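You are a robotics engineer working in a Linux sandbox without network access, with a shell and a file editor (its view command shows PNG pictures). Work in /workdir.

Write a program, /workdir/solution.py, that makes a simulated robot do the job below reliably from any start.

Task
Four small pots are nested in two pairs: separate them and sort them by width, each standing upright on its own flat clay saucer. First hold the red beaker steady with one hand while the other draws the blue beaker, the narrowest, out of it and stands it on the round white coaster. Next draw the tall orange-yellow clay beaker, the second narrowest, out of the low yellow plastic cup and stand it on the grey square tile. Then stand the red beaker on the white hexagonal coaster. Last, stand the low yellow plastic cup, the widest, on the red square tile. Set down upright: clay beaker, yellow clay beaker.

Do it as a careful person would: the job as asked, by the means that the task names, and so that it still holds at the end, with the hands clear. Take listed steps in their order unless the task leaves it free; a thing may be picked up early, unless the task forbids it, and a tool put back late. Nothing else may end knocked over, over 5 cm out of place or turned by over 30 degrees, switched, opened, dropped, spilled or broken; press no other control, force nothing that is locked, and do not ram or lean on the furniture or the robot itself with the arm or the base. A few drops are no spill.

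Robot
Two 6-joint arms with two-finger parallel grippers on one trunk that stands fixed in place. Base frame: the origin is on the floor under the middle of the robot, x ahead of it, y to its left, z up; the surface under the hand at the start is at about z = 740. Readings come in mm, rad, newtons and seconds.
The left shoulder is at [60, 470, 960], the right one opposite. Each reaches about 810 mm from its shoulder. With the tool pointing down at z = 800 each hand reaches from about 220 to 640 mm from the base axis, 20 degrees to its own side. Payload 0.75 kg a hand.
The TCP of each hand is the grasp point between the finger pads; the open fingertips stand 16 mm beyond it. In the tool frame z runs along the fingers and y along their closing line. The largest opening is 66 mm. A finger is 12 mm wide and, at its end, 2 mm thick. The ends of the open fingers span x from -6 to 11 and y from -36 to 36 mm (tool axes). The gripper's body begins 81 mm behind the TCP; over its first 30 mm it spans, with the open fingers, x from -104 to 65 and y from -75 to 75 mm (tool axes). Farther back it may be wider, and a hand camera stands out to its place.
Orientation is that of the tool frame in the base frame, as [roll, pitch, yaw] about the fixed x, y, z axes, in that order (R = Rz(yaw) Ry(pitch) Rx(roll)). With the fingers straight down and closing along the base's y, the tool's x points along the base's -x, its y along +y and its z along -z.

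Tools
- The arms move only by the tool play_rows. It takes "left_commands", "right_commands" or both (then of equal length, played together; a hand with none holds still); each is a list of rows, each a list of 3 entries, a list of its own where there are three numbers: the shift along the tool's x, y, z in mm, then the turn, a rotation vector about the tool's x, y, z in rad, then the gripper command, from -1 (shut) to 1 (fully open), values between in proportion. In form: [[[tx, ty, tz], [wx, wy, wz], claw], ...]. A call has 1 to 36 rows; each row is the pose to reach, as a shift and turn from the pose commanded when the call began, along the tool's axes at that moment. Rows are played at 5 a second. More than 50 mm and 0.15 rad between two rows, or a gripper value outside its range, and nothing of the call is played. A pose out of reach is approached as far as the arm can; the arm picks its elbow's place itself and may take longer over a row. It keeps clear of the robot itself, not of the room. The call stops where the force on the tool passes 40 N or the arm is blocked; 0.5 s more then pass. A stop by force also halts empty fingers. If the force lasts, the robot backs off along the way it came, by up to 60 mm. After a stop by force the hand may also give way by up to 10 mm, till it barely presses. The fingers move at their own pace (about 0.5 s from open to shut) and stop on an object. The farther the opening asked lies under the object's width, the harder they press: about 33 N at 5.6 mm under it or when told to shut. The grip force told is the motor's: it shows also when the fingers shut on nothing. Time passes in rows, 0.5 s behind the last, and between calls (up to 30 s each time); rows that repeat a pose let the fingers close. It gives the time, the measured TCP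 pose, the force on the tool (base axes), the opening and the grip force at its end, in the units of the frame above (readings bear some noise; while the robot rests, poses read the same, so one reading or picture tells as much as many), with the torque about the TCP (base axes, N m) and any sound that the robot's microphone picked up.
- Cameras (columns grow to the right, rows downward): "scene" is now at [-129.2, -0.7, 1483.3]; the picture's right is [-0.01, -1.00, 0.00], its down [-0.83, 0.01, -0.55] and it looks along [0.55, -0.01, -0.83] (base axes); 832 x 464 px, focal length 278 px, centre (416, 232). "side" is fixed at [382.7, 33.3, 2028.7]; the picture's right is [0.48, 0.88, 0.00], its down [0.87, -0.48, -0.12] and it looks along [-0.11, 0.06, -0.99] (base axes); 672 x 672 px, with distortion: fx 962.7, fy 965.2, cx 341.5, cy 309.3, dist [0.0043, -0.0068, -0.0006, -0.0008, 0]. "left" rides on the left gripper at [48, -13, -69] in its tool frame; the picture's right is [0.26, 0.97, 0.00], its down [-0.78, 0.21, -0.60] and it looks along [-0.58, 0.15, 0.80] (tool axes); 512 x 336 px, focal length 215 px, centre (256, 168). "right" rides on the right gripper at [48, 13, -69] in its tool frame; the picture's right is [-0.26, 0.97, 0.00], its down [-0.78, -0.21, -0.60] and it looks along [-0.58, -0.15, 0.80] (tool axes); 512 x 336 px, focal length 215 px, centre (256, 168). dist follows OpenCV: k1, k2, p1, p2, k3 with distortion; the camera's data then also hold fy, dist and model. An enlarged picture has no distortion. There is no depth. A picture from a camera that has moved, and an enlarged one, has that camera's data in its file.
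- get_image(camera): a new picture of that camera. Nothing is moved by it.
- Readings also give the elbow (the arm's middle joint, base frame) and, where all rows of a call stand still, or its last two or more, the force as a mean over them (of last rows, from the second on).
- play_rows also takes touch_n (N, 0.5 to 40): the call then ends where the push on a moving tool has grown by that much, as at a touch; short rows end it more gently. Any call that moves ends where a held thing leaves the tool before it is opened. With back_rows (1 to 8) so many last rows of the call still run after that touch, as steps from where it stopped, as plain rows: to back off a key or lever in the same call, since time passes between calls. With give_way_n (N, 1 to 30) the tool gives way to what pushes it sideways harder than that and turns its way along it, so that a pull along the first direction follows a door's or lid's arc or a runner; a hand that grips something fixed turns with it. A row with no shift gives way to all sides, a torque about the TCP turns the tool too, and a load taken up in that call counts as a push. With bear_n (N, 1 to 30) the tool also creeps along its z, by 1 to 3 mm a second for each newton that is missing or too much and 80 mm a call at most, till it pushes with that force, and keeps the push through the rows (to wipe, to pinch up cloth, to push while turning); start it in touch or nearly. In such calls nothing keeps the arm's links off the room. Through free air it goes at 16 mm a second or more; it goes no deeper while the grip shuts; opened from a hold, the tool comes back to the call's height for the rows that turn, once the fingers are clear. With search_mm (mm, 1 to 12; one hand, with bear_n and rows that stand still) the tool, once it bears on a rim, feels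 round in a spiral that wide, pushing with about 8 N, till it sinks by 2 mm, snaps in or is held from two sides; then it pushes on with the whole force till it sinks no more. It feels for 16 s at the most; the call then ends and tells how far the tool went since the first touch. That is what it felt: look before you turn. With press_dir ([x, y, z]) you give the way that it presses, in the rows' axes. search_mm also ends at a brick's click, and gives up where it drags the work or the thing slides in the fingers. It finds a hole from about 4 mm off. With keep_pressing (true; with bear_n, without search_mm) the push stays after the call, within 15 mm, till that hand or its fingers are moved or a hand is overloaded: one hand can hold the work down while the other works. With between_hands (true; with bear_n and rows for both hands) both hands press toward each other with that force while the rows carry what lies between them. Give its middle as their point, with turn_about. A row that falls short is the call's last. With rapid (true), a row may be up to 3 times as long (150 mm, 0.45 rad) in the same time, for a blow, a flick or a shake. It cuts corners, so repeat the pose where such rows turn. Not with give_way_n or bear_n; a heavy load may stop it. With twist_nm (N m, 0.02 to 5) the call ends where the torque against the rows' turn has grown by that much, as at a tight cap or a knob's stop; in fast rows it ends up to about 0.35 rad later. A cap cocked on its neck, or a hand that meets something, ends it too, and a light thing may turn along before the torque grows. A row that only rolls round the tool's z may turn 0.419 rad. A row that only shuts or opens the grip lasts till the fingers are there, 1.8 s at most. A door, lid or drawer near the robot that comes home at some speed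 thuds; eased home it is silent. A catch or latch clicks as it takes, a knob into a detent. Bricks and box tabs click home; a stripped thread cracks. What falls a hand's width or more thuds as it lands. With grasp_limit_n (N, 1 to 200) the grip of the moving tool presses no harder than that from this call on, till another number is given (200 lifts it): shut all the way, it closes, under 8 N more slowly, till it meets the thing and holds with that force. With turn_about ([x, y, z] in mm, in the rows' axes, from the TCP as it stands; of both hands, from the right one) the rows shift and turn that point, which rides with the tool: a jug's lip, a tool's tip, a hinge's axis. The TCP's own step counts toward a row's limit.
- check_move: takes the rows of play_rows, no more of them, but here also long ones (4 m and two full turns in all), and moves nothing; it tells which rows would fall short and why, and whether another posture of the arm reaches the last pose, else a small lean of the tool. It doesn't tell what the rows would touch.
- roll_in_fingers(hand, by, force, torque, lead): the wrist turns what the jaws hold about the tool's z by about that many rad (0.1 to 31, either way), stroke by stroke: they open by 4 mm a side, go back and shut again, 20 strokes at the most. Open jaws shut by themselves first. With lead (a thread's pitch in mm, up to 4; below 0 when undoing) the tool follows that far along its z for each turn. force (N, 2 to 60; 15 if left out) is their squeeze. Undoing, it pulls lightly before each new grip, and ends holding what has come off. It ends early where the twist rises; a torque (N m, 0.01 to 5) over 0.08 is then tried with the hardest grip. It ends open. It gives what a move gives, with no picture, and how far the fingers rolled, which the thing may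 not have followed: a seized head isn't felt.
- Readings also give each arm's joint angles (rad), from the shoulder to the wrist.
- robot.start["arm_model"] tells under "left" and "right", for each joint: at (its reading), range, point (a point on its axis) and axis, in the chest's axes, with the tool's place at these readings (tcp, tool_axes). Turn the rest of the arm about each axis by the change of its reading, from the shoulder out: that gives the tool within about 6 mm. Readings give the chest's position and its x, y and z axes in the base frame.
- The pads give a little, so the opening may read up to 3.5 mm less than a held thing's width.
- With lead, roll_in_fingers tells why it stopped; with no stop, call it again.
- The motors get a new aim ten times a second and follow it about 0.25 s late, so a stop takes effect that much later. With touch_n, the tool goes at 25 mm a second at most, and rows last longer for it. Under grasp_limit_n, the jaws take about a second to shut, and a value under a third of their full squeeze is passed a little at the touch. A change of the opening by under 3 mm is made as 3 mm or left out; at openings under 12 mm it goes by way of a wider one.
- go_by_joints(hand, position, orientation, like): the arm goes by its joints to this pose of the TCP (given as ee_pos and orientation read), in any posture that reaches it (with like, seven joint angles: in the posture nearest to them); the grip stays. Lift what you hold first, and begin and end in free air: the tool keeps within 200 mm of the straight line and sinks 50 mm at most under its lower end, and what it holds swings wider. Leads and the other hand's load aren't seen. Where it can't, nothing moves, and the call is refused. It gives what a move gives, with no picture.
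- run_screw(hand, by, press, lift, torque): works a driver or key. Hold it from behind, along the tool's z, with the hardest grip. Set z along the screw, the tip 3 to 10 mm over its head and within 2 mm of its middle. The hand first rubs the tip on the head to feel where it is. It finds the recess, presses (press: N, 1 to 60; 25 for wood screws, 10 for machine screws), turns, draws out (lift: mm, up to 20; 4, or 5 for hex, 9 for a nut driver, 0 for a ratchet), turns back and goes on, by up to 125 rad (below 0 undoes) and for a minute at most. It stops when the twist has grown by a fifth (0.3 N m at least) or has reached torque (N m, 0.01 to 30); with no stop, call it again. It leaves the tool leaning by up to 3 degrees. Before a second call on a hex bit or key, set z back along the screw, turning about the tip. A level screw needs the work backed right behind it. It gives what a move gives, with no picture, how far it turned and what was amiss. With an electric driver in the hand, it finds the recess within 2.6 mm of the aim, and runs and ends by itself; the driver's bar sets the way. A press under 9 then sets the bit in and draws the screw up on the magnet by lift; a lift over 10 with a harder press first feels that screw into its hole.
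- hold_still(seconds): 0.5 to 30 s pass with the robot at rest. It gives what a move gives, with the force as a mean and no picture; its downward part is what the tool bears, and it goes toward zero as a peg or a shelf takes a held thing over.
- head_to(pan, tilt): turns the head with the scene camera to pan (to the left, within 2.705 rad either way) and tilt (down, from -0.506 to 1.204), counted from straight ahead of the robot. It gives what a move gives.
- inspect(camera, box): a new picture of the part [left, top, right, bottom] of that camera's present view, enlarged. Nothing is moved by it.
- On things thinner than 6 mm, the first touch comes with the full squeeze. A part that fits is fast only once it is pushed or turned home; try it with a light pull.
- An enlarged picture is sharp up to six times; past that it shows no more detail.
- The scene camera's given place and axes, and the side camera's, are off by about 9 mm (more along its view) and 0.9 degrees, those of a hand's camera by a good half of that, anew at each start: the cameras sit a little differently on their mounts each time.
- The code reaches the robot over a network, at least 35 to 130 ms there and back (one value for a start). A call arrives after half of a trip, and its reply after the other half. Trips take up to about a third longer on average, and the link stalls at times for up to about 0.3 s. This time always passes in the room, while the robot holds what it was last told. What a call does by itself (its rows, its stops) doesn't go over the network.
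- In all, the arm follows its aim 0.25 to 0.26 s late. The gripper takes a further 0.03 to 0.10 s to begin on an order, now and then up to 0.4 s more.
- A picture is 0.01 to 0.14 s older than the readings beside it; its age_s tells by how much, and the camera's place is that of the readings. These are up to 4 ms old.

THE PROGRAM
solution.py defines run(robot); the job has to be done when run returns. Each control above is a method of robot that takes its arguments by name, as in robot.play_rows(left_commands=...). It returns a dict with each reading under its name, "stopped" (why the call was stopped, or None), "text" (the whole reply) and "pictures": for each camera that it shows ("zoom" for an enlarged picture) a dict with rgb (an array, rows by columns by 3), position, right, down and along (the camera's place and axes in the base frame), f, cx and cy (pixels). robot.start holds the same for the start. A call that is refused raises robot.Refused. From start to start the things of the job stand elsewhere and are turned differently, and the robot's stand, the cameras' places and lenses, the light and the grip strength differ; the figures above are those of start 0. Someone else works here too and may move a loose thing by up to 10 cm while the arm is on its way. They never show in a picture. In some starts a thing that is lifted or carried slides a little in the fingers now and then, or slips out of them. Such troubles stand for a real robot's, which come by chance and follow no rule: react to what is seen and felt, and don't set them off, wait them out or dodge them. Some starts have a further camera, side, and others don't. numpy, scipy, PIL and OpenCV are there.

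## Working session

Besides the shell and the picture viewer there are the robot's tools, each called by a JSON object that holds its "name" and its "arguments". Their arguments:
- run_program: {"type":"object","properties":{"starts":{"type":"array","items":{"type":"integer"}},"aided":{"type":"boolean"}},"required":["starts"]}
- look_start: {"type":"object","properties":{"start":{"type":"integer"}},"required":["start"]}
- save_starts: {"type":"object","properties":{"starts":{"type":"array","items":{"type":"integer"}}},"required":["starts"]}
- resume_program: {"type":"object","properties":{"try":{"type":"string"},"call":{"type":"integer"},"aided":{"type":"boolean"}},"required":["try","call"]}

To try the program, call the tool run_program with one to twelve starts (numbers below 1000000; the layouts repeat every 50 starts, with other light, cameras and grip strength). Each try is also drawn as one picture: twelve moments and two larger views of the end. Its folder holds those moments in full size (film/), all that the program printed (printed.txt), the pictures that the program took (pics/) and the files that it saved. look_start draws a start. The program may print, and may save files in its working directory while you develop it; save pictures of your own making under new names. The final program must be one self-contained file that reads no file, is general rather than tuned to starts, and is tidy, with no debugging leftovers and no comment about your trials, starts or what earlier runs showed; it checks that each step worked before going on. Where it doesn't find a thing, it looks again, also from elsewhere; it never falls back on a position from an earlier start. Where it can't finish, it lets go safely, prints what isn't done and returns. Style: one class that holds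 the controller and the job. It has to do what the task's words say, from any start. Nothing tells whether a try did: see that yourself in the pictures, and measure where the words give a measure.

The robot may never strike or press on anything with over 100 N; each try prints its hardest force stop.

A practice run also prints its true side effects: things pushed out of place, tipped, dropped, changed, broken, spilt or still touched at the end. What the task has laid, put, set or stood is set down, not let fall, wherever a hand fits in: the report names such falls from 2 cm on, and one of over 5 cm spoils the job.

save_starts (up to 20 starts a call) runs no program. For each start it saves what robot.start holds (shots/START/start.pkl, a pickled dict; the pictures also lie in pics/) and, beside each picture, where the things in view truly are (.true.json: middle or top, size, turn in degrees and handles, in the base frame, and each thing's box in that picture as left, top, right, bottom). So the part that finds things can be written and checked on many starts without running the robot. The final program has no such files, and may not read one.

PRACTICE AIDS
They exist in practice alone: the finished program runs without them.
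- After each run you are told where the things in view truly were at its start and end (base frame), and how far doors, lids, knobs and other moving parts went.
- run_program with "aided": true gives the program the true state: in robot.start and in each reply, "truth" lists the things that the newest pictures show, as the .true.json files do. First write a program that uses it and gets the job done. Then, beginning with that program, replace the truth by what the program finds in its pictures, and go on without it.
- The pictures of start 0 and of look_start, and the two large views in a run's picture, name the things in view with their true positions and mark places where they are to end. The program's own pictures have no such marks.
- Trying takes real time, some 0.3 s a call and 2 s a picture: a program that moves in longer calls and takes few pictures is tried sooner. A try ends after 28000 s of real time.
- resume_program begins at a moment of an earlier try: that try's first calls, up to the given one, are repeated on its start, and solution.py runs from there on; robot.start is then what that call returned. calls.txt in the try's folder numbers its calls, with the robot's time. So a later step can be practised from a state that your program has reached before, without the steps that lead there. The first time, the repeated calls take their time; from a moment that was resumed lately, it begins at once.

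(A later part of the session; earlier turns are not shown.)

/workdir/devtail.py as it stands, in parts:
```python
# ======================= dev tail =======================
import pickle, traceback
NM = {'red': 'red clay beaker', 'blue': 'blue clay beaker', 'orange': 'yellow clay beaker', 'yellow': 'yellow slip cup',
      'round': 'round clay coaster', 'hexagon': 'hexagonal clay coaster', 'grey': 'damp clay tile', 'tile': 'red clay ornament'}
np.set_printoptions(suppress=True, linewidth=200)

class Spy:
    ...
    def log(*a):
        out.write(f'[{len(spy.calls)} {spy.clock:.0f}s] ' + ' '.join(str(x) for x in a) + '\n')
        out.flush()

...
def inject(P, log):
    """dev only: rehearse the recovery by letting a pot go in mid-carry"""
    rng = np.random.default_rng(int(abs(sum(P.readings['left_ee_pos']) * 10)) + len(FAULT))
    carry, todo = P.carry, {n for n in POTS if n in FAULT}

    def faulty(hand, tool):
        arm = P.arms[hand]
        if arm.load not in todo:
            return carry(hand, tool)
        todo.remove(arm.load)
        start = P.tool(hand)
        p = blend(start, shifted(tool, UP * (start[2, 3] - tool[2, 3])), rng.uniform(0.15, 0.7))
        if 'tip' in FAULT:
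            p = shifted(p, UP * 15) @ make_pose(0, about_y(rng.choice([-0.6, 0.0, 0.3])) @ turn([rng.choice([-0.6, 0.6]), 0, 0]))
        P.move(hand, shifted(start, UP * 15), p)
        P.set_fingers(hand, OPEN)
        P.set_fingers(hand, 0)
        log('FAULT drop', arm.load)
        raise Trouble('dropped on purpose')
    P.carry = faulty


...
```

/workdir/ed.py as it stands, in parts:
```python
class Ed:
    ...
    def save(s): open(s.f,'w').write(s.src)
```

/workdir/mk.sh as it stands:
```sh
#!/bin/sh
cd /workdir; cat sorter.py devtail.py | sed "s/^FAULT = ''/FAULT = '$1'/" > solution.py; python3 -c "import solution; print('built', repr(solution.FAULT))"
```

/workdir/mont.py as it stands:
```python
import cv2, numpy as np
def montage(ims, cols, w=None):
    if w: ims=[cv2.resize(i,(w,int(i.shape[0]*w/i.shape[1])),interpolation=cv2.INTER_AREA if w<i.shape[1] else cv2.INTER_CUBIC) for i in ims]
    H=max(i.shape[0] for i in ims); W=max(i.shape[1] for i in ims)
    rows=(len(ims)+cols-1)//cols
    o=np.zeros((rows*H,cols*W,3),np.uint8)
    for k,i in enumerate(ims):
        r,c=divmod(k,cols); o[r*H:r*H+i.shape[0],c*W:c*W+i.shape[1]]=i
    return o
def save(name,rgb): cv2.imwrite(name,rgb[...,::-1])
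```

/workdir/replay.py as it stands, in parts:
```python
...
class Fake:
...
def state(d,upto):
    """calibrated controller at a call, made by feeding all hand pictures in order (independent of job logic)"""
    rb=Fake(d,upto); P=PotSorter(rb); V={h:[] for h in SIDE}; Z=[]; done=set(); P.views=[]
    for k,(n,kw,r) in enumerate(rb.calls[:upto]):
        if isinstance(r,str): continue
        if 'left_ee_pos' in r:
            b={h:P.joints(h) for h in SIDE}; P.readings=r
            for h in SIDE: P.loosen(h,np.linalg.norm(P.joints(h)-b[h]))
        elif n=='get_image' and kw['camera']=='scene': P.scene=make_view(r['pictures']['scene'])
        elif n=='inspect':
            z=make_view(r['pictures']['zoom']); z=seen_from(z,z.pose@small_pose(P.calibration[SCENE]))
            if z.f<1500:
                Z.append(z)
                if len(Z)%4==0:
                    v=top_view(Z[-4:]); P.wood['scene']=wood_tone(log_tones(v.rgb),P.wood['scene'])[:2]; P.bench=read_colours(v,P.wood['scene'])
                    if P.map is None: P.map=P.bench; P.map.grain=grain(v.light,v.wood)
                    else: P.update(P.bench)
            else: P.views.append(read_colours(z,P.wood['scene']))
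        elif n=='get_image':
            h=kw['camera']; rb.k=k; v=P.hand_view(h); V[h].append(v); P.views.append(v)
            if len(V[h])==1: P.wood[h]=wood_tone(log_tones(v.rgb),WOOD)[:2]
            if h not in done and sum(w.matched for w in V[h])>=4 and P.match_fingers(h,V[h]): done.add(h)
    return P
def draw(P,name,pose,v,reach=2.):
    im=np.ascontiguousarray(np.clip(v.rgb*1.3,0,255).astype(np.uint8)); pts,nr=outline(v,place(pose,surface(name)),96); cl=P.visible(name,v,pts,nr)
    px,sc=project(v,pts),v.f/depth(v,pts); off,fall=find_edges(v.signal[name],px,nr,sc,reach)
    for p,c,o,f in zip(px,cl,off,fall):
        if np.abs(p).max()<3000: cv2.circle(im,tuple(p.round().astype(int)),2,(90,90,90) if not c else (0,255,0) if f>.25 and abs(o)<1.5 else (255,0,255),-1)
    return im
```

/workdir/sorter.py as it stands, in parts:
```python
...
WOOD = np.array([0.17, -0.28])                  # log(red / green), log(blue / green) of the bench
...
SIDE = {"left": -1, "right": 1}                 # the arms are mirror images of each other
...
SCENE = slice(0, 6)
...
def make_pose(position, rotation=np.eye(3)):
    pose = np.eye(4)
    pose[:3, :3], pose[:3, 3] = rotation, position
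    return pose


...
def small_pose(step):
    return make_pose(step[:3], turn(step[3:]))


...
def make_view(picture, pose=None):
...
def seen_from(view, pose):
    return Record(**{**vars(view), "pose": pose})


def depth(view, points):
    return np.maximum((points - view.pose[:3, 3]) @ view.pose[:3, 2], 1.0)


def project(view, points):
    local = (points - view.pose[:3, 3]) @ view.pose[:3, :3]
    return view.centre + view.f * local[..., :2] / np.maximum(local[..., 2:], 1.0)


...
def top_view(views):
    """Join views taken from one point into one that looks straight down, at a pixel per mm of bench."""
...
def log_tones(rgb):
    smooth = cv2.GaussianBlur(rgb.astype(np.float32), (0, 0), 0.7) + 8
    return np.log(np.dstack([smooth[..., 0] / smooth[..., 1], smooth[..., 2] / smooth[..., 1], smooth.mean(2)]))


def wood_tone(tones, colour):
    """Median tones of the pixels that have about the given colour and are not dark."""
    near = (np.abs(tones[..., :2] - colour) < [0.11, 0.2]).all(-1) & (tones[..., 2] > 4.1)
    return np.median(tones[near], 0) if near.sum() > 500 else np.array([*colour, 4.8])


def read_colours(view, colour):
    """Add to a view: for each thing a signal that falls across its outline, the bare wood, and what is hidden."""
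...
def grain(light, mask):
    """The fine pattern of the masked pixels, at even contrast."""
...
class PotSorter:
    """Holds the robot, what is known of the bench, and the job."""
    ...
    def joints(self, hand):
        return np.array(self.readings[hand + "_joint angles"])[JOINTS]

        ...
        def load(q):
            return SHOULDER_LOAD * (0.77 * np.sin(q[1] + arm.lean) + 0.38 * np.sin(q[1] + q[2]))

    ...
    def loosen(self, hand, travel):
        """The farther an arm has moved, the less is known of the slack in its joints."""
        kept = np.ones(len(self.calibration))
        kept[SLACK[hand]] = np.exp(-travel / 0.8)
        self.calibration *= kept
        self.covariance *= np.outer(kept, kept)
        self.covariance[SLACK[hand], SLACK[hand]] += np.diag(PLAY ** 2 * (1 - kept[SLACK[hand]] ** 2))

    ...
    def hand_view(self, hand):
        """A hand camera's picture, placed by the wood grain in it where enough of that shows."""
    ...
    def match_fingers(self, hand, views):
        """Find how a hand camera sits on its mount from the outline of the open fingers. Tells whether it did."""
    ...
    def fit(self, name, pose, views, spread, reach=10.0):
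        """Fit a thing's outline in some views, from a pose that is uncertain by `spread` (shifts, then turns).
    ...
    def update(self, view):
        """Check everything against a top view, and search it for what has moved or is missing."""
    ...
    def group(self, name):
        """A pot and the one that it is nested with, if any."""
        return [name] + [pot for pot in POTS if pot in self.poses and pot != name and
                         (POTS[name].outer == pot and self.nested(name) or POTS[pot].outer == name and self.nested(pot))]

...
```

{"name": "run_program", "arguments": {"starts": [9,10,11,12], "aided": true}}

```text
start 9: the program ran to its end; ended at 603 s after 401 calls; force stops 0; side effects: finished yellow tipped; picture: runs/010_start9/film.png
truly, at the start (base frame, mm): red clay beaker middle [369.0, 140.0, 767.0], turned -90.0 degrees; blue clay beaker middle [370.0, 139.0, 781.0], turned -90.0 degrees; round clay coaster middle [551.0, 283.0, 743.0], turned -5.0 degrees; yellow clay beaker middle [370.0, -60.0, 775.0], turned -90.0 degrees; damp clay tile middle [383.0, -197.0, 743.0], turned -73.0 degrees; hexagonal clay coaster middle [449.0, 118.0, 743.0], turned -95.0 degrees; yellow slip cup middle [370.0, -60.0, 756.0], turned -90.0 degrees; red clay ornament middle [509.0, -117.0, 743.0], turned -84.0 degrees; dry clay vase middle [605.0, -20.0, 780.0], turned -90.0 degrees; wheel speed dial middle [645.0, 280.0, 794.0], turned to 0.0 degrees (shut 0.0, open 120.0); lump of soft clay middle [620.0, -266.0, 766.0]; ware board middle [645.0, 55.0, 744.0], turned -90.0 degrees; damp clay cup middle [690.0, 135.0, 774.0], turned -90.0 degrees
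truly, at the end (base frame, mm): red clay beaker middle [450.0, 118.0, 773.0], turned -90.0 degrees; blue clay beaker middle [551.0, 283.0, 782.0], turned -154.0 degrees; round clay coaster middle [551.0, 283.0, 743.0], turned -5.0 degrees; yellow clay beaker middle [383.0, -197.0, 777.0], turned -76.0 degrees; damp clay tile middle [383.0, -197.0, 743.0], turned -73.0 degrees; hexagonal clay coaster middle [449.0, 118.0, 743.0], turned -95.0 degrees; yellow slip cup middle [510.0, -117.0, 763.0], turned -129.0 degrees; red clay ornament middle [509.0, -117.0, 743.0], turned -84.0 degrees; kitchen scale tare button middle [584.0, 435.0, 759.0], slid to -0.0 (shut 0.0, open 2.0); wheel speed dial middle [645.0, 280.0, 794.0], turned to 0.0 degrees (shut 0.0, open 120.0); lump of soft clay middle [620.0, -266.0, 766.0]; kitchen scale middle [670.0, 490.0, 749.0], turned -90.0 degrees; canvas board middle [645.0, -270.0, 746.0], turned -90.0 degrees; sanding sponge middle [642.0, -628.0, 753.0]
truly, parts that move: wheel speed dial turns from 0 (shut) to 120 (open) degrees: 0 at the start, 0 to 0 on the way, 0 at the end; kitchen scale tare button slides from 0 (shut) to 2 (open) mm: -0 at the start, -0 to -0 on the way, -0 at the end; wheel head turns from 0 (shut) to 180 (open) degrees: 0 at the start, 0 to 0 on the way, 0 at the end; top drawer slides from 0 (shut) to 304 (open) mm: 0 at the start, 0 to 0 on the way, 0 at the end
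dropped on purpose
dropped on purpose
the orange-yellow clay beaker is no longer where it was
the orange-yellow clay beaker does not lie as it seemed to

start 10: the program ran to its end; ended at 334 s after 138 calls; force stops 0; side effects: finished blue tipped; picture: runs/010_start10/film.png
truly, at the start (base frame, mm): red clay beaker middle [319.0, 140.0, 767.0], turned -90.0 degrees; blue clay beaker middle [320.0, 139.0, 781.0], turned -90.0 degrees; round clay coaster middle [463.0, 229.0, 743.0], turned 59.0 degrees; yellow clay beaker middle [320.0, -60.0, 775.0], turned -90.0 degrees; damp clay tile middle [338.0, -203.0, 743.0], turned 27.0 degrees; hexagonal clay coaster middle [406.0, 90.0, 743.0], turned 68.0 degrees; yellow slip cup middle [320.0, -60.0, 756.0], turned -90.0 degrees; red clay ornament middle [428.0, -37.0, 743.0], turned -5.0 degrees; dry clay vase middle [555.0, -20.0, 780.0], turned -90.0 degrees; lump of soft clay middle [570.0, -266.0, 766.0]; wheel speed dial middle [595.0, 280.0, 794.0], turned to 0.0 degrees (shut 0.0, open 120.0); canvas board middle [595.0, -270.0, 746.0], turned -90.0 degrees; damp clay cup middle [640.0, 135.0, 774.0], turned -90.0 degrees; clay roller middle [655.0, -270.0, 765.0], turned -90.0 degrees; ware board middle [595.0, 55.0, 744.0], turned -90.0 degrees; unpainted clay star middle [648.0, -26.0, 752.0], turned -90.0 degrees
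truly, at the end (base frame, mm): red clay beaker middle [319.0, 140.0, 767.0], turned -89.0 degrees; blue clay beaker middle [306.0, 223.0, 761.0], turned -124.0 degrees; round clay coaster middle [463.0, 229.0, 743.0], turned 59.0 degrees; yellow clay beaker middle [320.0, -60.0, 775.0], turned -90.0 degrees; damp clay tile middle [338.0, -203.0, 743.0], turned 27.0 degrees; hexagonal clay coaster middle [406.0, 90.0, 743.0], turned 68.0 degrees; yellow slip cup middle [320.0, -60.0, 756.0], turned -90.0 degrees; red clay ornament middle [428.0, -37.0, 743.0], turned -5.0 degrees; kitchen scale tare button middle [534.0, 435.0, 759.0], slid to -0.0 (shut 0.0, open 2.0); wheel speed dial middle [595.0, 280.0, 794.0], turned to 0.0 degrees (shut 0.0, open 120.0); lump of soft clay middle [570.0, -266.0, 766.0]; kitchen scale middle [620.0, 490.0, 749.0], turned -90.0 degrees; canvas board middle [595.0, -270.0, 746.0], turned -90.0 degrees; sanding sponge middle [592.0, -628.0, 753.0]; wheel head middle [700.0, 280.0, 838.0], turned to 0.0 degrees (shut 0.0, open 180.0); clay roller middle [655.0, -270.0, 765.0], turned -90.0 degrees
truly, parts that move: wheel speed dial turns from 0 (shut) to 120 (open) degrees: 0 at the start, 0 to 0 on the way, 0 at the end; kitchen scale tare button slides from 0 (shut) to 2 (open) mm: -0 at the start, -0 to -0 on the way, -0 at the end; wheel head turns from 0 (shut) to 180 (open) degrees: 0 at the start, 0 to 0 on the way, 0 at the end; top drawer slides from 0 (shut) to 304 (open) mm: 0 at the start, 0 to 0 on the way, 0 at the end
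dropped on purpose
the blue beaker or its saucer is out of reach
the blue beaker or its saucer is out of reach
the blue beaker or its saucer is out of reach
the blue beaker or its saucer is out of reach
the blue beaker or its saucer is out of reach
Not done: the blue beaker is not known to stand on the round white coaster.
Not done: the orange-yellow clay beaker is not known to stand on the grey square tile.
Not done: the red beaker is not known to stand on the white hexagonal coaster.
Not done: the yellow plastic cup is not known to stand on the red square tile.

start 11: the program ran to its end; ended at 633 s after 300 calls; force stops 0; side effects: finished yellow tipped; finished yellow is still touched; picture: runs/010_start11/film.png
truly, at the start (base frame, mm): red clay beaker middle [319.0, 140.0, 767.0], turned -90.0 degrees; blue clay beaker middle [320.0, 140.0, 781.0], turned -90.0 degrees; round clay coaster middle [354.0, 241.0, 743.0], turned 175.0 degrees; yellow clay beaker middle [320.0, -60.0, 775.0], turned -90.0 degrees; damp clay tile middle [345.0, -234.0, 743.0], turned 73.0 degrees; hexagonal clay coaster middle [449.0, 41.0, 743.0], turned -97.0 degrees; yellow slip cup middle [320.0, -60.0, 756.0], turned -90.0 degrees; red clay ornament middle [441.0, -58.0, 743.0], turned 94.0 degrees; dry clay vase middle [555.0, -20.0, 780.0], turned -90.0 degrees; lump of soft clay middle [570.0, -265.0, 766.0]; wheel speed dial middle [595.0, 280.0, 794.0], turned to 0.0 degrees (shut 0.0, open 120.0); ware board middle [595.0, 55.0, 744.0], turned -90.0 degrees; damp clay cup middle [640.0, 135.0, 774.0], turned -90.0 degrees; canvas board middle [595.0, -270.0, 746.0], turned -90.0 degrees; damp clay bowl middle [642.0, 50.0, 762.0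], turned -90.0 degrees; unpainted clay star middle [648.0, -26.0, 752.0], turned -90.0 degrees
truly, at the end (base frame, mm): red clay beaker middle [320.0, 143.0, 767.0], turned -90.0 degrees; blue clay beaker middle [351.0, 241.0, 782.0], turned -162.0 degrees; round clay coaster middle [354.0, 241.0, 743.0], turned 175.0 degrees; yellow clay beaker middle [120.0, -137.0, 70.0], turned -71.0 degrees; damp clay tile middle [345.0, -234.0, 743.0], turned 73.0 degrees; hexagonal clay coaster middle [449.0, 41.0, 743.0], turned -97.0 degrees; yellow slip cup middle [320.0, -60.0, 756.0], turned -90.0 degrees; red clay ornament middle [441.0, -58.0, 743.0], turned 94.0 degrees; kitchen scale tare button middle [534.0, 435.0, 759.0], slid to -0.0 (shut 0.0, open 2.0); wheel speed dial middle [595.0, 280.0, 794.0], turned to 0.0 degrees (shut 0.0, open 120.0); lump of soft clay middle [570.0, -265.0, 766.0]; kitchen scale middle [620.0, 490.0, 749.0], turned -90.0 degrees; canvas board middle [595.0, -270.0, 746.0], turned -90.0 degrees; sanding sponge middle [593.0, -627.0, 753.0]; wheel head middle [700.0, 280.0, 838.0], turned to 0.0 degrees (shut 0.0, open 180.0); clay roller middle [655.0, -270.0, 765.0], turned -90.0 degrees
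truly, parts that move: wheel speed dial turns from 0 (shut) to 120 (open) degrees: 0 at the start, 0 to 0 on the way, 0 at the end; kitchen scale tare button slides from 0 (shut) to 2 (open) mm: -0 at the start, -0 to -0 on the way, -0 at the end; wheel head turns from 0 (shut) to 180 (open) degrees: 0 at the start, 0 to 0 on the way, 0 at the end; top drawer slides from 0 (shut) to 304 (open) mm: 0 at the start, 0 to 0 on the way, 0 at the end
dropped on purpose
dropped on purpose
could not find the orange-yellow clay beaker
could not find the orange-yellow clay beaker
could not find the orange-yellow clay beaker
could not find the orange-yellow clay beaker
could not find the orange-yellow clay beaker
Not done: the orange-yellow clay beaker is not known to stand on the grey square tile.
Not done: the red beaker is not known to stand on the white hexagonal coaster.
Not done: the yellow plastic cup is not known to stand on the red square tile.

start 12: the program ran to its end; ended at 363 s after 230 calls; force stops 5, the hardest at 40 N; side effects: none; picture: runs/010_start12/film.png
truly, at the start (base frame, mm): red clay beaker middle [319.0, 90.0, 767.0], turned -90.0 degrees; blue clay beaker middle [320.0, 89.0, 781.0], turned -90.0 degrees; round clay coaster middle [451.0, 239.0, 743.0], turned 135.0 degrees; yellow clay beaker middle [320.0, -110.0, 775.0], turned -90.0 degrees; damp clay tile middle [399.0, -225.0, 743.0], turned 30.0 degrees; hexagonal clay coaster middle [444.0, 35.0, 743.0], turned -83.0 degrees; yellow slip cup middle [320.0, -110.0, 756.0], turned -90.0 degrees; red clay ornament middle [326.0, 7.0, 743.0], turned -148.0 degrees; wheel speed dial middle [595.0, 230.0, 794.0], turned to 0.0 degrees (shut 0.0, open 120.0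); kitchen scale tare button middle [534.0, 385.0, 759.0], slid to -0.0 (shut 0.0, open 2.0); wheel head middle [700.0, 230.0, 838.0], turned to 0.0 degrees (shut 0.0, open 180.0); damp clay cup middle [640.0, 85.0, 774.0], turned -90.0 degrees; mini pottery wheel middle [670.0, 230.0, 787.0], turned -90.0 degrees; ware board middle [595.0, 5.0, 744.0], turned -90.0 degrees; dry clay vase middle [555.0, -70.0, 780.0], turned -90.0 degrees; damp clay bowl middle [642.0, 0.0, 762.0], turned -90.0 degrees
truly, at the end (base frame, mm): red clay beaker middle [320.0, 92.0, 767.0], turned -90.0 degrees; blue clay beaker middle [449.0, 238.0, 782.0], turned 124.0 degrees; round clay coaster middle [451.0, 239.0, 743.0], turned 135.0 degrees; yellow clay beaker middle [414.0, -37.0, 771.0], turned -109.0 degrees; damp clay tile middle [334.0, -207.0, 743.0], turned 27.0 degrees; hexagonal clay coaster middle [444.0, 35.0, 743.0], turned -83.0 degrees; yellow slip cup middle [321.0, -109.0, 756.0], turned -91.0 degrees; red clay ornament middle [326.0, 7.0, 743.0], turned -148.0 degrees; kitchen scale tare button middle [534.0, 385.0, 759.0], slid to -0.0 (shut 0.0, open 2.0); lump of soft clay middle [570.0, -316.0, 766.0]; kitchen scale middle [620.0, 440.0, 749.0], turned -90.0 degrees; canvas board middle [595.0, -320.0, 746.0], turned -90.0 degrees; wheel speed dial middle [595.0, 230.0, 794.0], turned to 0.0 degrees (shut 0.0, open 120.0); clay roller middle [655.0, -320.0, 765.0], turned -90.0 degrees; sanding sponge middle [592.0, -678.0, 753.0]; wheel head middle [700.0, 230.0, 838.0], turned to 0.0 degrees (shut 0.0, open 180.0)
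truly, parts that move: wheel speed dial turns from 0 (shut) to 120 (open) degrees: 0 at the start, 0 to 0 on the way, 0 at the end; kitchen scale tare button slides from 0 (shut) to 2 (open) mm: -0 at the start, -0 to -0 on the way, -0 at the end; wheel head turns from 0 (shut) to 180 (open) degrees: 0 at the start, 0 to 0 on the way, 0 at the end
dropped on purpose
dropped on purpose
the grey square tile is no longer where it was
ol passed its limit at 40 N (the readings are from after the stop); the commanded pose is now the measured one
ol passed its limit at 40 N (the readings are from after the stop); the commanded pose is now the measured one
ol passed its limit at 40 N (the readings are from after the stop); the commanded pose is now the measured one
ol passed its limit at 40 N (the readings are from after the stop); the commanded pose is now the measured one
Not done: the orange-yellow clay beaker is not known to stand on the grey square tile.
Not done: the red beaker is not known to stand on the white hexagonal coaster.
Not done: the yellow plastic cup is not known to stand on the red square tile.
```

```bash
cd /workdir && python3 summ.py 010 | cut -c1-140 | grep -v "PRINT Not"; awk '/FAULT drop orange/,/LIFT/' runs/010_start9/log.txt | grep -vE "^      (red|blue|yellow|round|hexagon|grey|tile)|move|settle|view" | cut -c1-140
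```

```text
010_start9 401 off 0 0(t178) 1 1 nomatch 6 sup [0.08 0.09] settle6 1
      79:blue tilt 27
      80:blue tilt 90
      116:blue tilt 47
      159:orange tilt 36
      160:orange tilt 88
      180:orange moved [-10.   1.   0.]
      185:orange moved [-4. 14.  0.]
      185:yellow moved [-8. 16.  0.]
      284:orange tilt 132
      285:orange tilt 176
      [81 136s] PRINT dropped on purpose
      [161 263s] PRINT dropped on purpose
      [190 307s] PRINT the orange-yellow clay beaker is no longer where it was
      [199 321s] PRINT the orange-yellow clay beaker does not lie as it seemed to
010_start10 138 off 157(t88) 144 100 110 nomatch 3 sup [0.86 0.87] settle6 0
      91:blue tilt 29
      92:blue tilt 88
      [93 150s] PRINT dropped on purpose
      [106 178s] PRINT the blue beaker or its saucer is out of reach
      [114 217s] PRINT the blue beaker or its saucer is out of reach
      [122 256s] PRINT the blue beaker or its saucer is out of reach
      [130 295s] PRINT the blue beaker or its saucer is out of reach
      [138 334s] PRINT the blue beaker or its saucer is out of reach
010_start11 300 off 3 245(t89) 164 121 nomatch 4 sup [0.73 0.74] settle6 0
      75:blue tilt 22
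      76:blue tilt 88
      112:blue tilt 79
      156:orange tilt 37
      157:orange tilt 88
      [77 125s] PRINT dropped on purpose
      [158 248s] PRINT dropped on purpose
      [188 332s] PRINT could not find the orange-yellow clay beaker
      [216 407s] PRINT could not find the orange-yellow clay beaker
      [244 483s] PRINT could not find the orange-yellow clay beaker
      [272 558s] PRINT could not find the orange-yellow clay beaker
      [300 633s] PRINT could not find the orange-yellow clay beaker
010_start12 230 off 2 188 136 116 nomatch 3 sup [0.62 0.62] settle6 1
      81:blue tilt 26
      82:blue tilt 88
      120:blue tilt 44
      166:orange tilt 37
      167:orange tilt 88
      168:orange moved [5. 6. 0.]
      197:grey moved [-65.  18.   0.]
      209:orange tilt 68
      212:orange tilt 36
      217:orange tilt 111
      218:orange tilt 94
      219:orange tilt 38
      222:STOP stopped in row 9 (right hand): the force on the tool passed its limit 
      223:STOP stopped in row 4 (right hand): the force on the tool passed its limit 
      224:STOP stopped in row 4 (right hand): the force on the tool passed its limit 
      225:STOP stopped in row 5 (right hand): the force on the tool passed its limit 
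      226:STOP stopped in row 5 (right hand): the force on the tool passed its limit 
      [83 135s] PRINT dropped on purpose
      [168 260s] PRINT dropped on purpose
      [216 324s] PRINT the grey square tile is no longer where it was
      [222 346s] PRINT the right arm was stopped: stopped in row 9 (right hand): the force on the tool passed its limit at 40 
      [223 347s] PRINT the right arm was stopped: stopped in row 4 (right hand): the force on the tool passed its limit at 40 
      [224 348s] PRINT the right arm was stopped: stopped in row 4 (right hand): the force on the tool passed its limit at 40 
      [225 350s] PRINT the right arm was stopped: stopped in row 5 (right hand): the force on the tool passed its limit at 40 
[161 263s] FAULT drop orange
[161 263s] PRINT dropped on purpose
[162 265s]   fingers right 66.0 65.9 0.0
[163 271s] SURVEY
[167 271s] update 
      orange [ 368. -104.  747.] err [-3.   3.7 10.9] tilt 20.2/88
[167 271s] EXAMINE orange
[170 277s]   track orange True shown 1.89 sup 0.67 err [-1.4  3.   9.4] tilt 29.7/88
[170 277s]   track orange True shown 1.91 sup 0.68 err [-0.7  3.1  8.7] tilt 30.2/88
[171 282s] PLAN orange 2.6 right h141 t28 c1.7 > right h90 t30 c0.7 
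[171 282s] GRASP orange
[174 288s]   track orange True shown 1.80 sup 0.68 err [0.4 2.9 7.2] tilt 30.6/88
[178 293s]   track orange True shown 1.71 sup 0.68 err [-0.8  2.8  8.8] tilt 33.1/88
[183 299s]   track orange True shown 1.40 sup 0.63 err [2.1 2.3 5.4] tilt 33.9/88
[190 307s]   track orange False shown 1.29 sup 0.48 err [6.1 0.1 2. ] tilt 42.9/88
[190 307s] PRINT the orange-yellow clay beaker is no longer where it was
[192 315s] SURVEY
[196 315s] update 
      orange [ 348. -101.  757.] err [-3.8  3.8 11.8] tilt 49.3/88
[196 315s] EXAMINE orange
[199 321s]   track orange False shown 1.86 sup 0.54 err [-1.   1.4  7.2] tilt 39.4/88
[199 321s] PRINT the orange-yellow clay beaker does not lie as it seemed to
[200 326s] SURVEY
[204 326s] update 
      orange [ 343. -100.  763.] err [2.6 2.1 1.6] tilt 84.1/88
[204 326s] EXAMINE orange
[207 333s]   track orange True shown 1.54 sup 0.85 err [3.9 1.2 0.2] tilt 85.7/88
[207 333s]   hollow orange -0.143 [0.88 0.48 0.08]
[207 333s]   track orange True shown 1.57 sup 0.91 err [4.3 1.1 1. ] tilt 94.6/88
[208 338s] PLAN orange None
[208 338s] DETOUR orange
[208 338s] PLAN orange None
[208 338s] PLAN orange None
[208 338s] PLAN orange None
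[208 338s] PLAN orange None
[208 338s] PLAN orange None
[208 338s] PLAN orange None
[208 338s] PLAN yellow 6.7 right h110 t20 c3.4 > right h100 t20 c3.1 
[208 338s] PLAN orange 12.2 right h36 t31 c6.2 > right h120 t64 c1.5 
[208 338s] GRASP yellow
[211 349s]   track yellow True shown 1.79 sup 0.94 err [4.9 1.5 0.3] tilt 0.0/0
[216 355s]   track yellow True shown 1.61 sup 0.94 err [4.9 1.7 0.3] tilt 0.0/0
[220 360s]   track yellow True shown 1.27 sup 0.91 err [5.1 1.9 0.3] tilt 0.0/0
[223 363s]   track yellow True shown 1.01 sup 0.95 err [4.9 2.2 0.3] tilt 0.0/0
[224 365s]   fingers right 0 59.9 27.2
[224 365s] LIFT right yellow
```

```bash
cd /workdir && cat > t18.py <<'EOF'
from replay import *
import re,copy
def cache(d):
    """states at each EXAMINE and after its look"""
    L=open(f'runs/{d}/log.txt').read(); out=[]
    ks=[(int(m.group(1)),m.group(2)) for m in re.finditer(r'\[(\d+) \d+s\] EXAMINE (\w+)',L)]
    rb=Fake(d,10**6); P=PotSorter(rb); V={h:[] for h in SIDE}; Z=[]; done=set(); views=[]; T={}; want=None; seen=[]
    for k,(n,kw,r) in enumerate(rb.calls):
        if isinstance(r,str): continue
        for t in r.get('truth') or []: T[t['name']]=t
        if 'left_ee_pos' in r:
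            b={h:P.joints(h) for h in SIDE}; P.readings=r
            for h in SIDE: P.loosen(h,np.linalg.norm(P.joints(h)-b[h]))
        elif n=='get_image' and kw['camera']=='scene': P.scene=make_view(r['pictures']['scene'])
        elif n=='inspect':
            z=make_view(r['pictures']['zoom']); z=seen_from(z,z.pose@small_pose(P.calibration[SCENE]))
            if z.f<1500:
                Z.append(z)
                if len(Z)%4==0:
                    v=top_view(Z[-4:]); P.wood['scene']=wood_tone(log_tones(v.rgb),P.wood['scene'])[:2]; P.bench=read_colours(v,P.wood['scene'])
                    if P.map is None: P.map=P.bench; P.map.grain=grain(v.light,v.wood)
                    else:
                        before=dict(P.poses); P.update(P.bench)
                        for kk,nm in ks:
                            if kk==k+1: want=nm
            else:
                views.append(read_colours(z,P.wood['scene']))
                if want:
                    t=T[NM[want]]
                    if t['centre'] not in seen:
                        seen.append(t['centre'])
                        Q=copy.copy(P); Q.robot=None; Q.poses=before; Q.calibration=P.calibration.copy(); Q.map=None; Q.readings={a:b for a,b in P.readings.items() if a!='pictures'}
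                        out.append((f'{d}:{k}',want,Q,views[-2:],dict(T)))
                    want=None
        elif n=='get_image':
            h=kw['camera']; rb.k=k; v=P.hand_view(h); V[h].append(v); views.append(v)
            if len(V[h])==1: P.wood[h]=wood_tone(log_tones(v.rgb),WOOD)[:2]
            if h not in done and sum(w.matched for w in V[h])>=4 and P.match_fingers(h,V[h]): done.add(h)
    return out
exec(open('devtail.py').read().split('np.set_print')[0].split('traceback\n')[1])
import os; os.makedirs('cases',exist_ok=True)
for d in sys.argv[1:]:
    for c in cache(d): pickle.dump(c,open('cases/'+c[0].replace(':','_')+'.pkl','wb')); print(c[0],c[1],c[4][NM[c[1]]]['centre'])
EOF
(python3 t18.py 010_start9 010_start10 & python3 t18.py 010_start11 010_start12; wait)
cat > t19.py <<'EOF'
from replay import *
import glob
exec(open('devtail.py').read().split('np.set_print')[0].split('traceback\n')[1])
ims=[]
for f in sorted(glob.glob(sys.argv[1])):
    tag,n,P,V,T=pickle.load(open(f,'rb')); c=np.array(T[NM[n]]['centre'])
    for v in V:
        p=project(v,c); s=70*v.f/depth(v,c)
        im=cv2.warpAffine(v.rgb,np.array([[110/s,0,110-p[0]*110/s],[0,110/s,110-p[1]*110/s]]),(220,220),flags=cv2.INTER_CUBIC)
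        im=np.clip(im*1.25,0,255).astype(np.uint8); cv2.putText(im,tag[9:],(3,14),0,.45,(255,255,255)); ims.append(im)
save('v/ly.png',montage(ims,6))
EOF
python3 t19.py 'cases/010*'
```

```text
010_start9:92 blue [387.0, 244.0, 762.0]
010_start9:169 orange [379.0, -101.0, 765.0]
010_start9:198 orange [367.0, -87.0, 765.0]
010_start10:104 blue [306.0, 223.0, 761.0]
010_start11:88 blue [283.0, 287.0, 761.0]
010_start12:94 blue [299.0, 218.0, 761.0]
010_start12:176 orange [440.0, -151.0, 765.0]
```

View /workdir/v/ly.png

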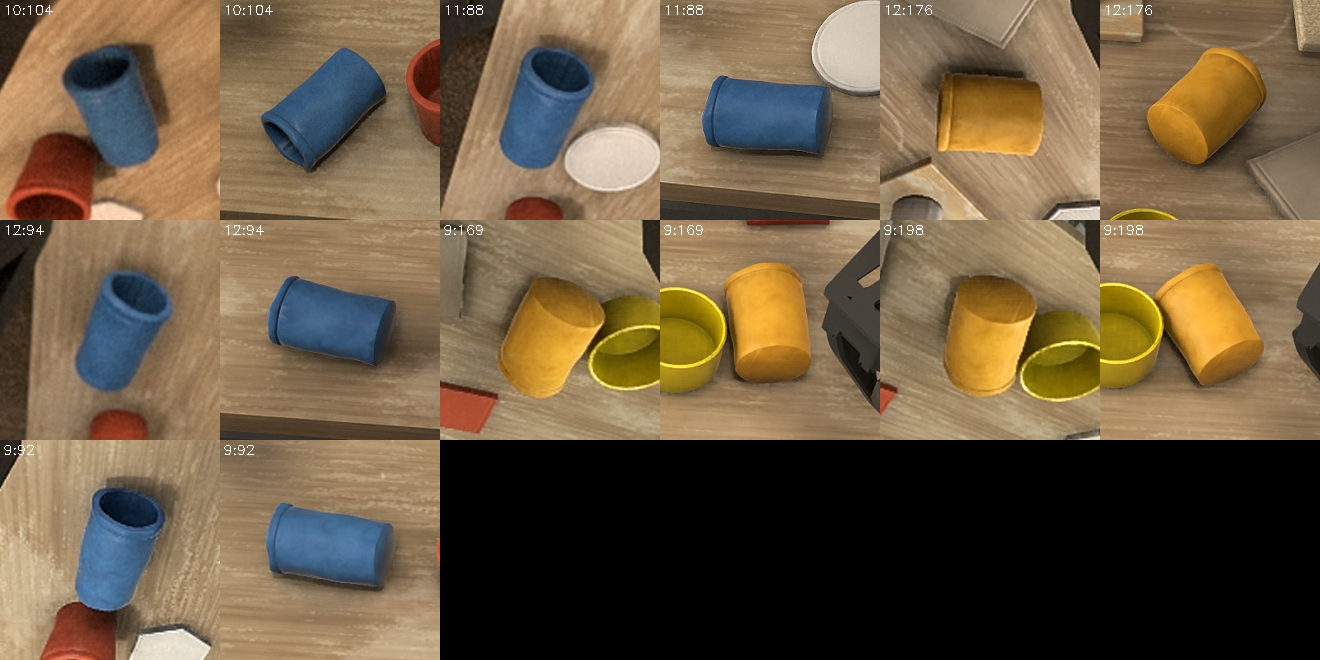

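```bash
cd /workdir && awk '/FAULT drop orange/,/GIVE/' runs/010_start12/log.txt | grep -vE "^      (red|blue|yellow|round|hexagon|grey|tile)|settle|view" | cut -c1-135 | head -52; for s in 9 11 12; do awk '/EXAMINE blue/,/FAULT drop orange/' runs/010_start$s/log.txt | grep -E "hollow|load blue|PLAN blue" | cut -c1-130 | head -5; done
```

```text
[168 260s] FAULT drop orange
[168 260s] PRINT dropped on purpose
[169 261s]   fingers right 66.0 65.8 0.1
[170 267s]   move right [ 333. -429.  997.] off [ 0.2  0.3 -3.3] 0.6 F [0.5, -1.0, -5.2]
[170 267s] SURVEY
[174 267s] update 
      orange [ 432. -132.  748.] err [-6.6  6.  11.6] tilt 24.4/88
[174 267s] EXAMINE orange
[175 273s]   move right [ 403. -248.  862.] off [-0.2 -0.2  1.4] 0.5 F [-0.3, 0.5, -2.5]
[177 273s]   track orange True shown 2.00 sup 0.62 err [-4.9  5.1 10.2] tilt 25.6/88
[177 273s]   track orange True shown 2.00 sup 0.66 err [-1.7  4.   6.9] tilt 33.9/88
[178 279s]   move right [ 333. -429.  997.] off [-0.2  0.1 -1.8] 0.7 F [2.6, 1.8, -0.8]
[178 279s] PLAN orange 3.9 right h49 t19 c1.9 > right h-20 t30 c1.8 
[178 279s] GRASP orange
[179 284s]   move right [ 428. -169.  900.] off [-0.5 -2.9 -0.3] 0.6 F [-5.1, -4.2, -2.1]
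[181 284s]   track orange True shown 2.00 sup 0.75 err [0.2 3.7 4.1] tilt 32.7/88
[182 287s]   move right [ 431. -167.  839.] off [1.7 1.4 0.1] 0.5 F [6.2, 4.3, -0.9]
[187 291s]   nudge [-2.9  0.1  1.3]
[187 291s]   track orange True shown 2.00 sup 0.80 err [2.5 3.  1. ] tilt 31.8/88
[190 297s]   move right [ 425. -145.  789.] off [-1.2 -0.6 -1.1] 0.3 F [1.6, 1.1, -1.8]
[194 300s]   track orange True shown 1.46 sup 0.65 err [2.4 2.1 0.3] tilt 30.0/88
[197 305s]   move right [ 443. -156.  778.] off [ 1.8 -1.7 -0.3] 0.7 F [6.7, 4.6, -1.6]
[202 309s]   track orange True shown 1.56 sup 0.63 err [2.2 2.  0.1] tilt 29.3/88
[203 312s]   fingers right 0 48.8 32.8
[203 312s] LIFT right orange
[205 312s]   load orange shown 1.33 sup 0.62 err [3.4 2.1 0.1] tilt 28.3/88 in hand [20.6  0.2 41.3] foot z 737.9
[206 315s]   move right [ 443. -156.  801.] off [0.3 0.1 0.3] 0.1 F [2.7, 2.0, -0.9]
[208 315s]   load orange shown 1.39 sup 0.68 err [2.5 2.7 0.1] tilt 28.2/88 in hand [20.2  0.5 41. ] foot z 759.9
[208 315s] SET_DOWN grey
[209 320s]   move right [ 403. -221.  815.] off [ 1.4 -0.1  0.1] 0.4 F [4.2, 6.2, -2.2]
[211 320s]   load orange shown 1.14 sup 0.73 err [ 6.8 -0.1 -1.8] tilt 32.5/69 in hand [30.5  0.4 32.4] foot z 772.1
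[211 320s]   track grey False shown 1.08 sup 0.28 err [ 64.1 -16.7   0.5] tilt 0.0/0
[212 324s]   move right [ 392. -216.  812.] off [ 1.2 -0.6 -0.6] 0.3 F [-0.5, -3.7, -0.8]
[216 324s] PRINT the grey square tile is no longer where it was
[216 324s] SET_DOWN
[219 342s]   move right [396. -62. 805.] off [ 0.9  0.5 -2.5] 0.6 F [2.5, 1.9, -5.8]
[221 342s]   load orange shown 1.49 sup 0.64 err [ 4.9  1.1 -1.1] tilt 33.3/38 in hand [37.6 -0.2 15.4] foot z 763.1
[222 346s] PRINT the right arm was stopped: stopped in row 9 (right hand): the force on the tool passed its limit at 40 N (the readings
[223 347s] PRINT the right arm was stopped: stopped in row 4 (right hand): the force on the tool passed its limit at 40 N (the readings
[224 348s] PRINT the right arm was stopped: stopped in row 4 (right hand): the force on the tool passed its limit at 40 N (the readings
[225 350s] PRINT the right arm was stopped: stopped in row 5 (right hand): the force on the tool passed its limit at 40 N (the readings
[225 350s] GIVE_UP
[93 162s]   hollow blue -0.147 [-0.09 -0.99 -0.04]
[94 169s] PLAN blue 8.4 left h-99 t40 c2.6 > left h40 t50 c3.2 
[112 192s]   load blue shown 1.01 sup 0.94 err [ 3.2  1.  -0.2] tilt 88.5/90 in hand [37.6  0.  36.9] foot z 760.9
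[115 194s]   load blue shown 1.12 sup 0.92 err [ 2.8  0.8 -0.4] tilt 88.2/90 in hand [37.5 -0.1 36.9] foot z 782.5
[119 204s]   load blue shown 1.29 sup 0.10 err [  0.4  -0.6 -22. ] tilt 28.8/3 in hand [37.5 -0.1 36.9] foot z 759.6
[89 150s]   hollow blue -0.161 [ 0.06 -0.99 -0.09]
[90 156s] PLAN blue 9.4 left h-84 t37 c4.1 > left h110 t50 c3.2 
[108 178s]   load blue shown 1.06 sup 0.92 err [-4.6 -0.7 -0.8] tilt 88.1/88 in hand [38.5  0.4 37.7] foot z 759.0
[111 180s]   load blue shown 1.27 sup 0.92 err [-3.8 -0.9 -1. ] tilt 87.2/88 in hand [38.4  0.4 37.8] foot z 778.3
[115 192s]   load blue shown 0.79 sup 0.96 err [-4.5  0.1 -1.9] tilt 0.6/2 in hand [40.  -0.7 37.2] foot z 760.8
[95 160s]   hollow blue -0.157 [-0.11 -0.99 -0.12]
[96 166s] PLAN blue 7.1 left h-99 t45 c2.3 > left h30 t40 c2.7 
[116 191s]   load blue shown 1.12 sup 0.95 err [ 4.9 -0.1 -0.2] tilt 88.1/88 in hand [33.  -0.1 42.2] foot z 759.6
[119 193s]   load blue shown 1.11 sup 0.95 err [ 4.9  0.2 -0.9] tilt 88.5/88 in hand [33.1  0.1 42.2] foot z 780.2
[123 203s]   load blue shown 0.49 sup 0.91 err [ 5.8  2.5 -1.9] tilt 1.2/2 in hand [32.9  0.  42.8] foot z 759.8
```

```bash
cd /workdir && sed -n '/^\[115 /,/^\[13[0-9] .*fingers/p' runs/010_start9/log.txt | grep -vE "settle" | cut -c1-150 | head -24; cat > t20.py <<'EOF'
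import pickle,sys,numpy as np,cv2
from mont import *
d=sys.argv[1]; st,calls=pickle.load(open(f'runs/{d}/log.pkl','rb')); ims=[]
for k in map(int,sys.argv[2:]):
    im=list(calls[k-1][2]['pictures'].values())[0]['rgb']; ims.append(np.clip(im*1.2,0,255).astype(np.uint8))
save('v/a.png',montage(ims,min(len(ims),3),w=450))
EOF
python3 t20.py 010_start9 118 119
```

```text
[115 194s]   load blue shown 1.12 sup 0.92 err [ 2.8  0.8 -0.4] tilt 88.2/90 in hand [37.5 -0.1 36.9] foot z 782.5
[115 194s] SET_DOWN round
[117 204s]   move left [551. 283. 822.] off [-2.4  2.2 -9.1] 1.3 F [-0.9, 0.4, -7.5]
[118 204s]   view left True [-0.2 -0.  -0.2]
[119 204s]   load blue shown 1.29 sup 0.10 err [  0.4  -0.6 -22. ] tilt 28.8/3 in hand [37.5 -0.1 36.9] foot z 759.6
[119 204s]   track round True shown 0.84 sup 0.86 err [1.  2.8 0.5] tilt 0.0/0
[120 207s]   move left [550. 284. 808.] off [ 3.2 -2.1  7.4] 1.4 F [-0.6, 0.6, -3.8]
[123 210s]   view left True [-0.1  0.3  0.3]
[124 210s]   load blue shown 1.27 sup 0.09 err [ -0.4  -1.2 -21.8] tilt 28.8/2 in hand [37.5 -0.1 36.9] foot z 756.7
[124 210s]   track round True shown 0.84 sup 0.89 err [0.8 2.8 0.5] tilt 0.0/0
[125 213s]   move left [549. 284. 804.] off [-0.5 -1.1  1.4] 0.1 F [-2.9, 2.0, -1.1]
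[126 213s]   view left True [-0.  0. -0.]
[127 213s]   load blue shown 1.24 sup 0.08 err [  0.2  -1.7 -21. ] tilt 28.3/2 in hand [37.5 -0.1 36.9] foot z 752.4
[127 213s]   track round True shown 0.91 sup 0.82 err [0.8 2.9 0.5] tilt 0.0/0
[128 216s]   move left [549. 284. 797.] off [1.3 1.3 2.2] 0.4 F [-6.3, 5.1, 1.7]
[129 216s]   view left True [ 0.3 -0.1  0.6]
[130 216s]   load blue shown 1.22 sup 0.09 err [  0.5  -2.  -21.3] tilt 27.8/1 in hand [37.5 -0.1 36.9] foot z 746.9
[131 219s]   fingers left 66.0 65.9 0.1
```

View /workdir/v/a.png

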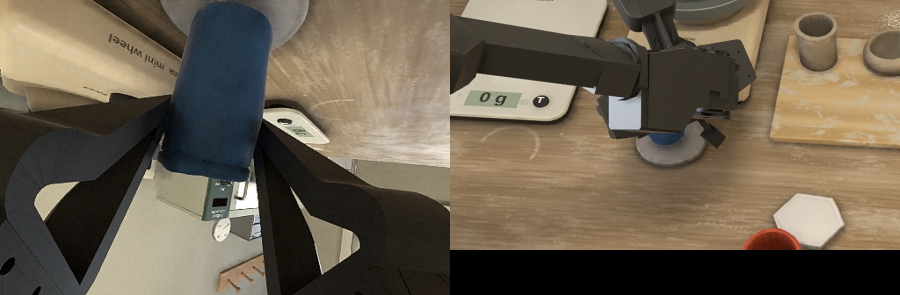

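```bash
cd /workdir && cat > t21.py <<'EOF'
from replay import *
exec(open('devtail.py').read().split('np.set_print')[0].split('traceback\n')[1])
P=state('010_start9',119); V=P.views[-2:]; P.arms['left'].load='blue'
pose=make_pose([549.5,285,759.6]); P.poses['blue']=pose
r=P.fit('blue',pose,V,[5,5,5,.08,.08,.08]); print(r.shown,r.support,r.pose[:3,2:].T,r.nudge)
save('v/a.png',montage([draw(P,'blue',r.pose,V[0]),cv2.cvtColor((V[0].signal['blue']*255).astype(np.uint8),cv2.COLOR_GRAY2RGB),draw(P,'blue',r.pose,V[1])],3,w=450))
EOF
python3 t21.py
```

```text
1.0104166666666667 0.38144329896907214 [[ -0.01   0.     1.  ]
 [550.04 284.98 759.67]] [0.08 0.01 0.08]
```

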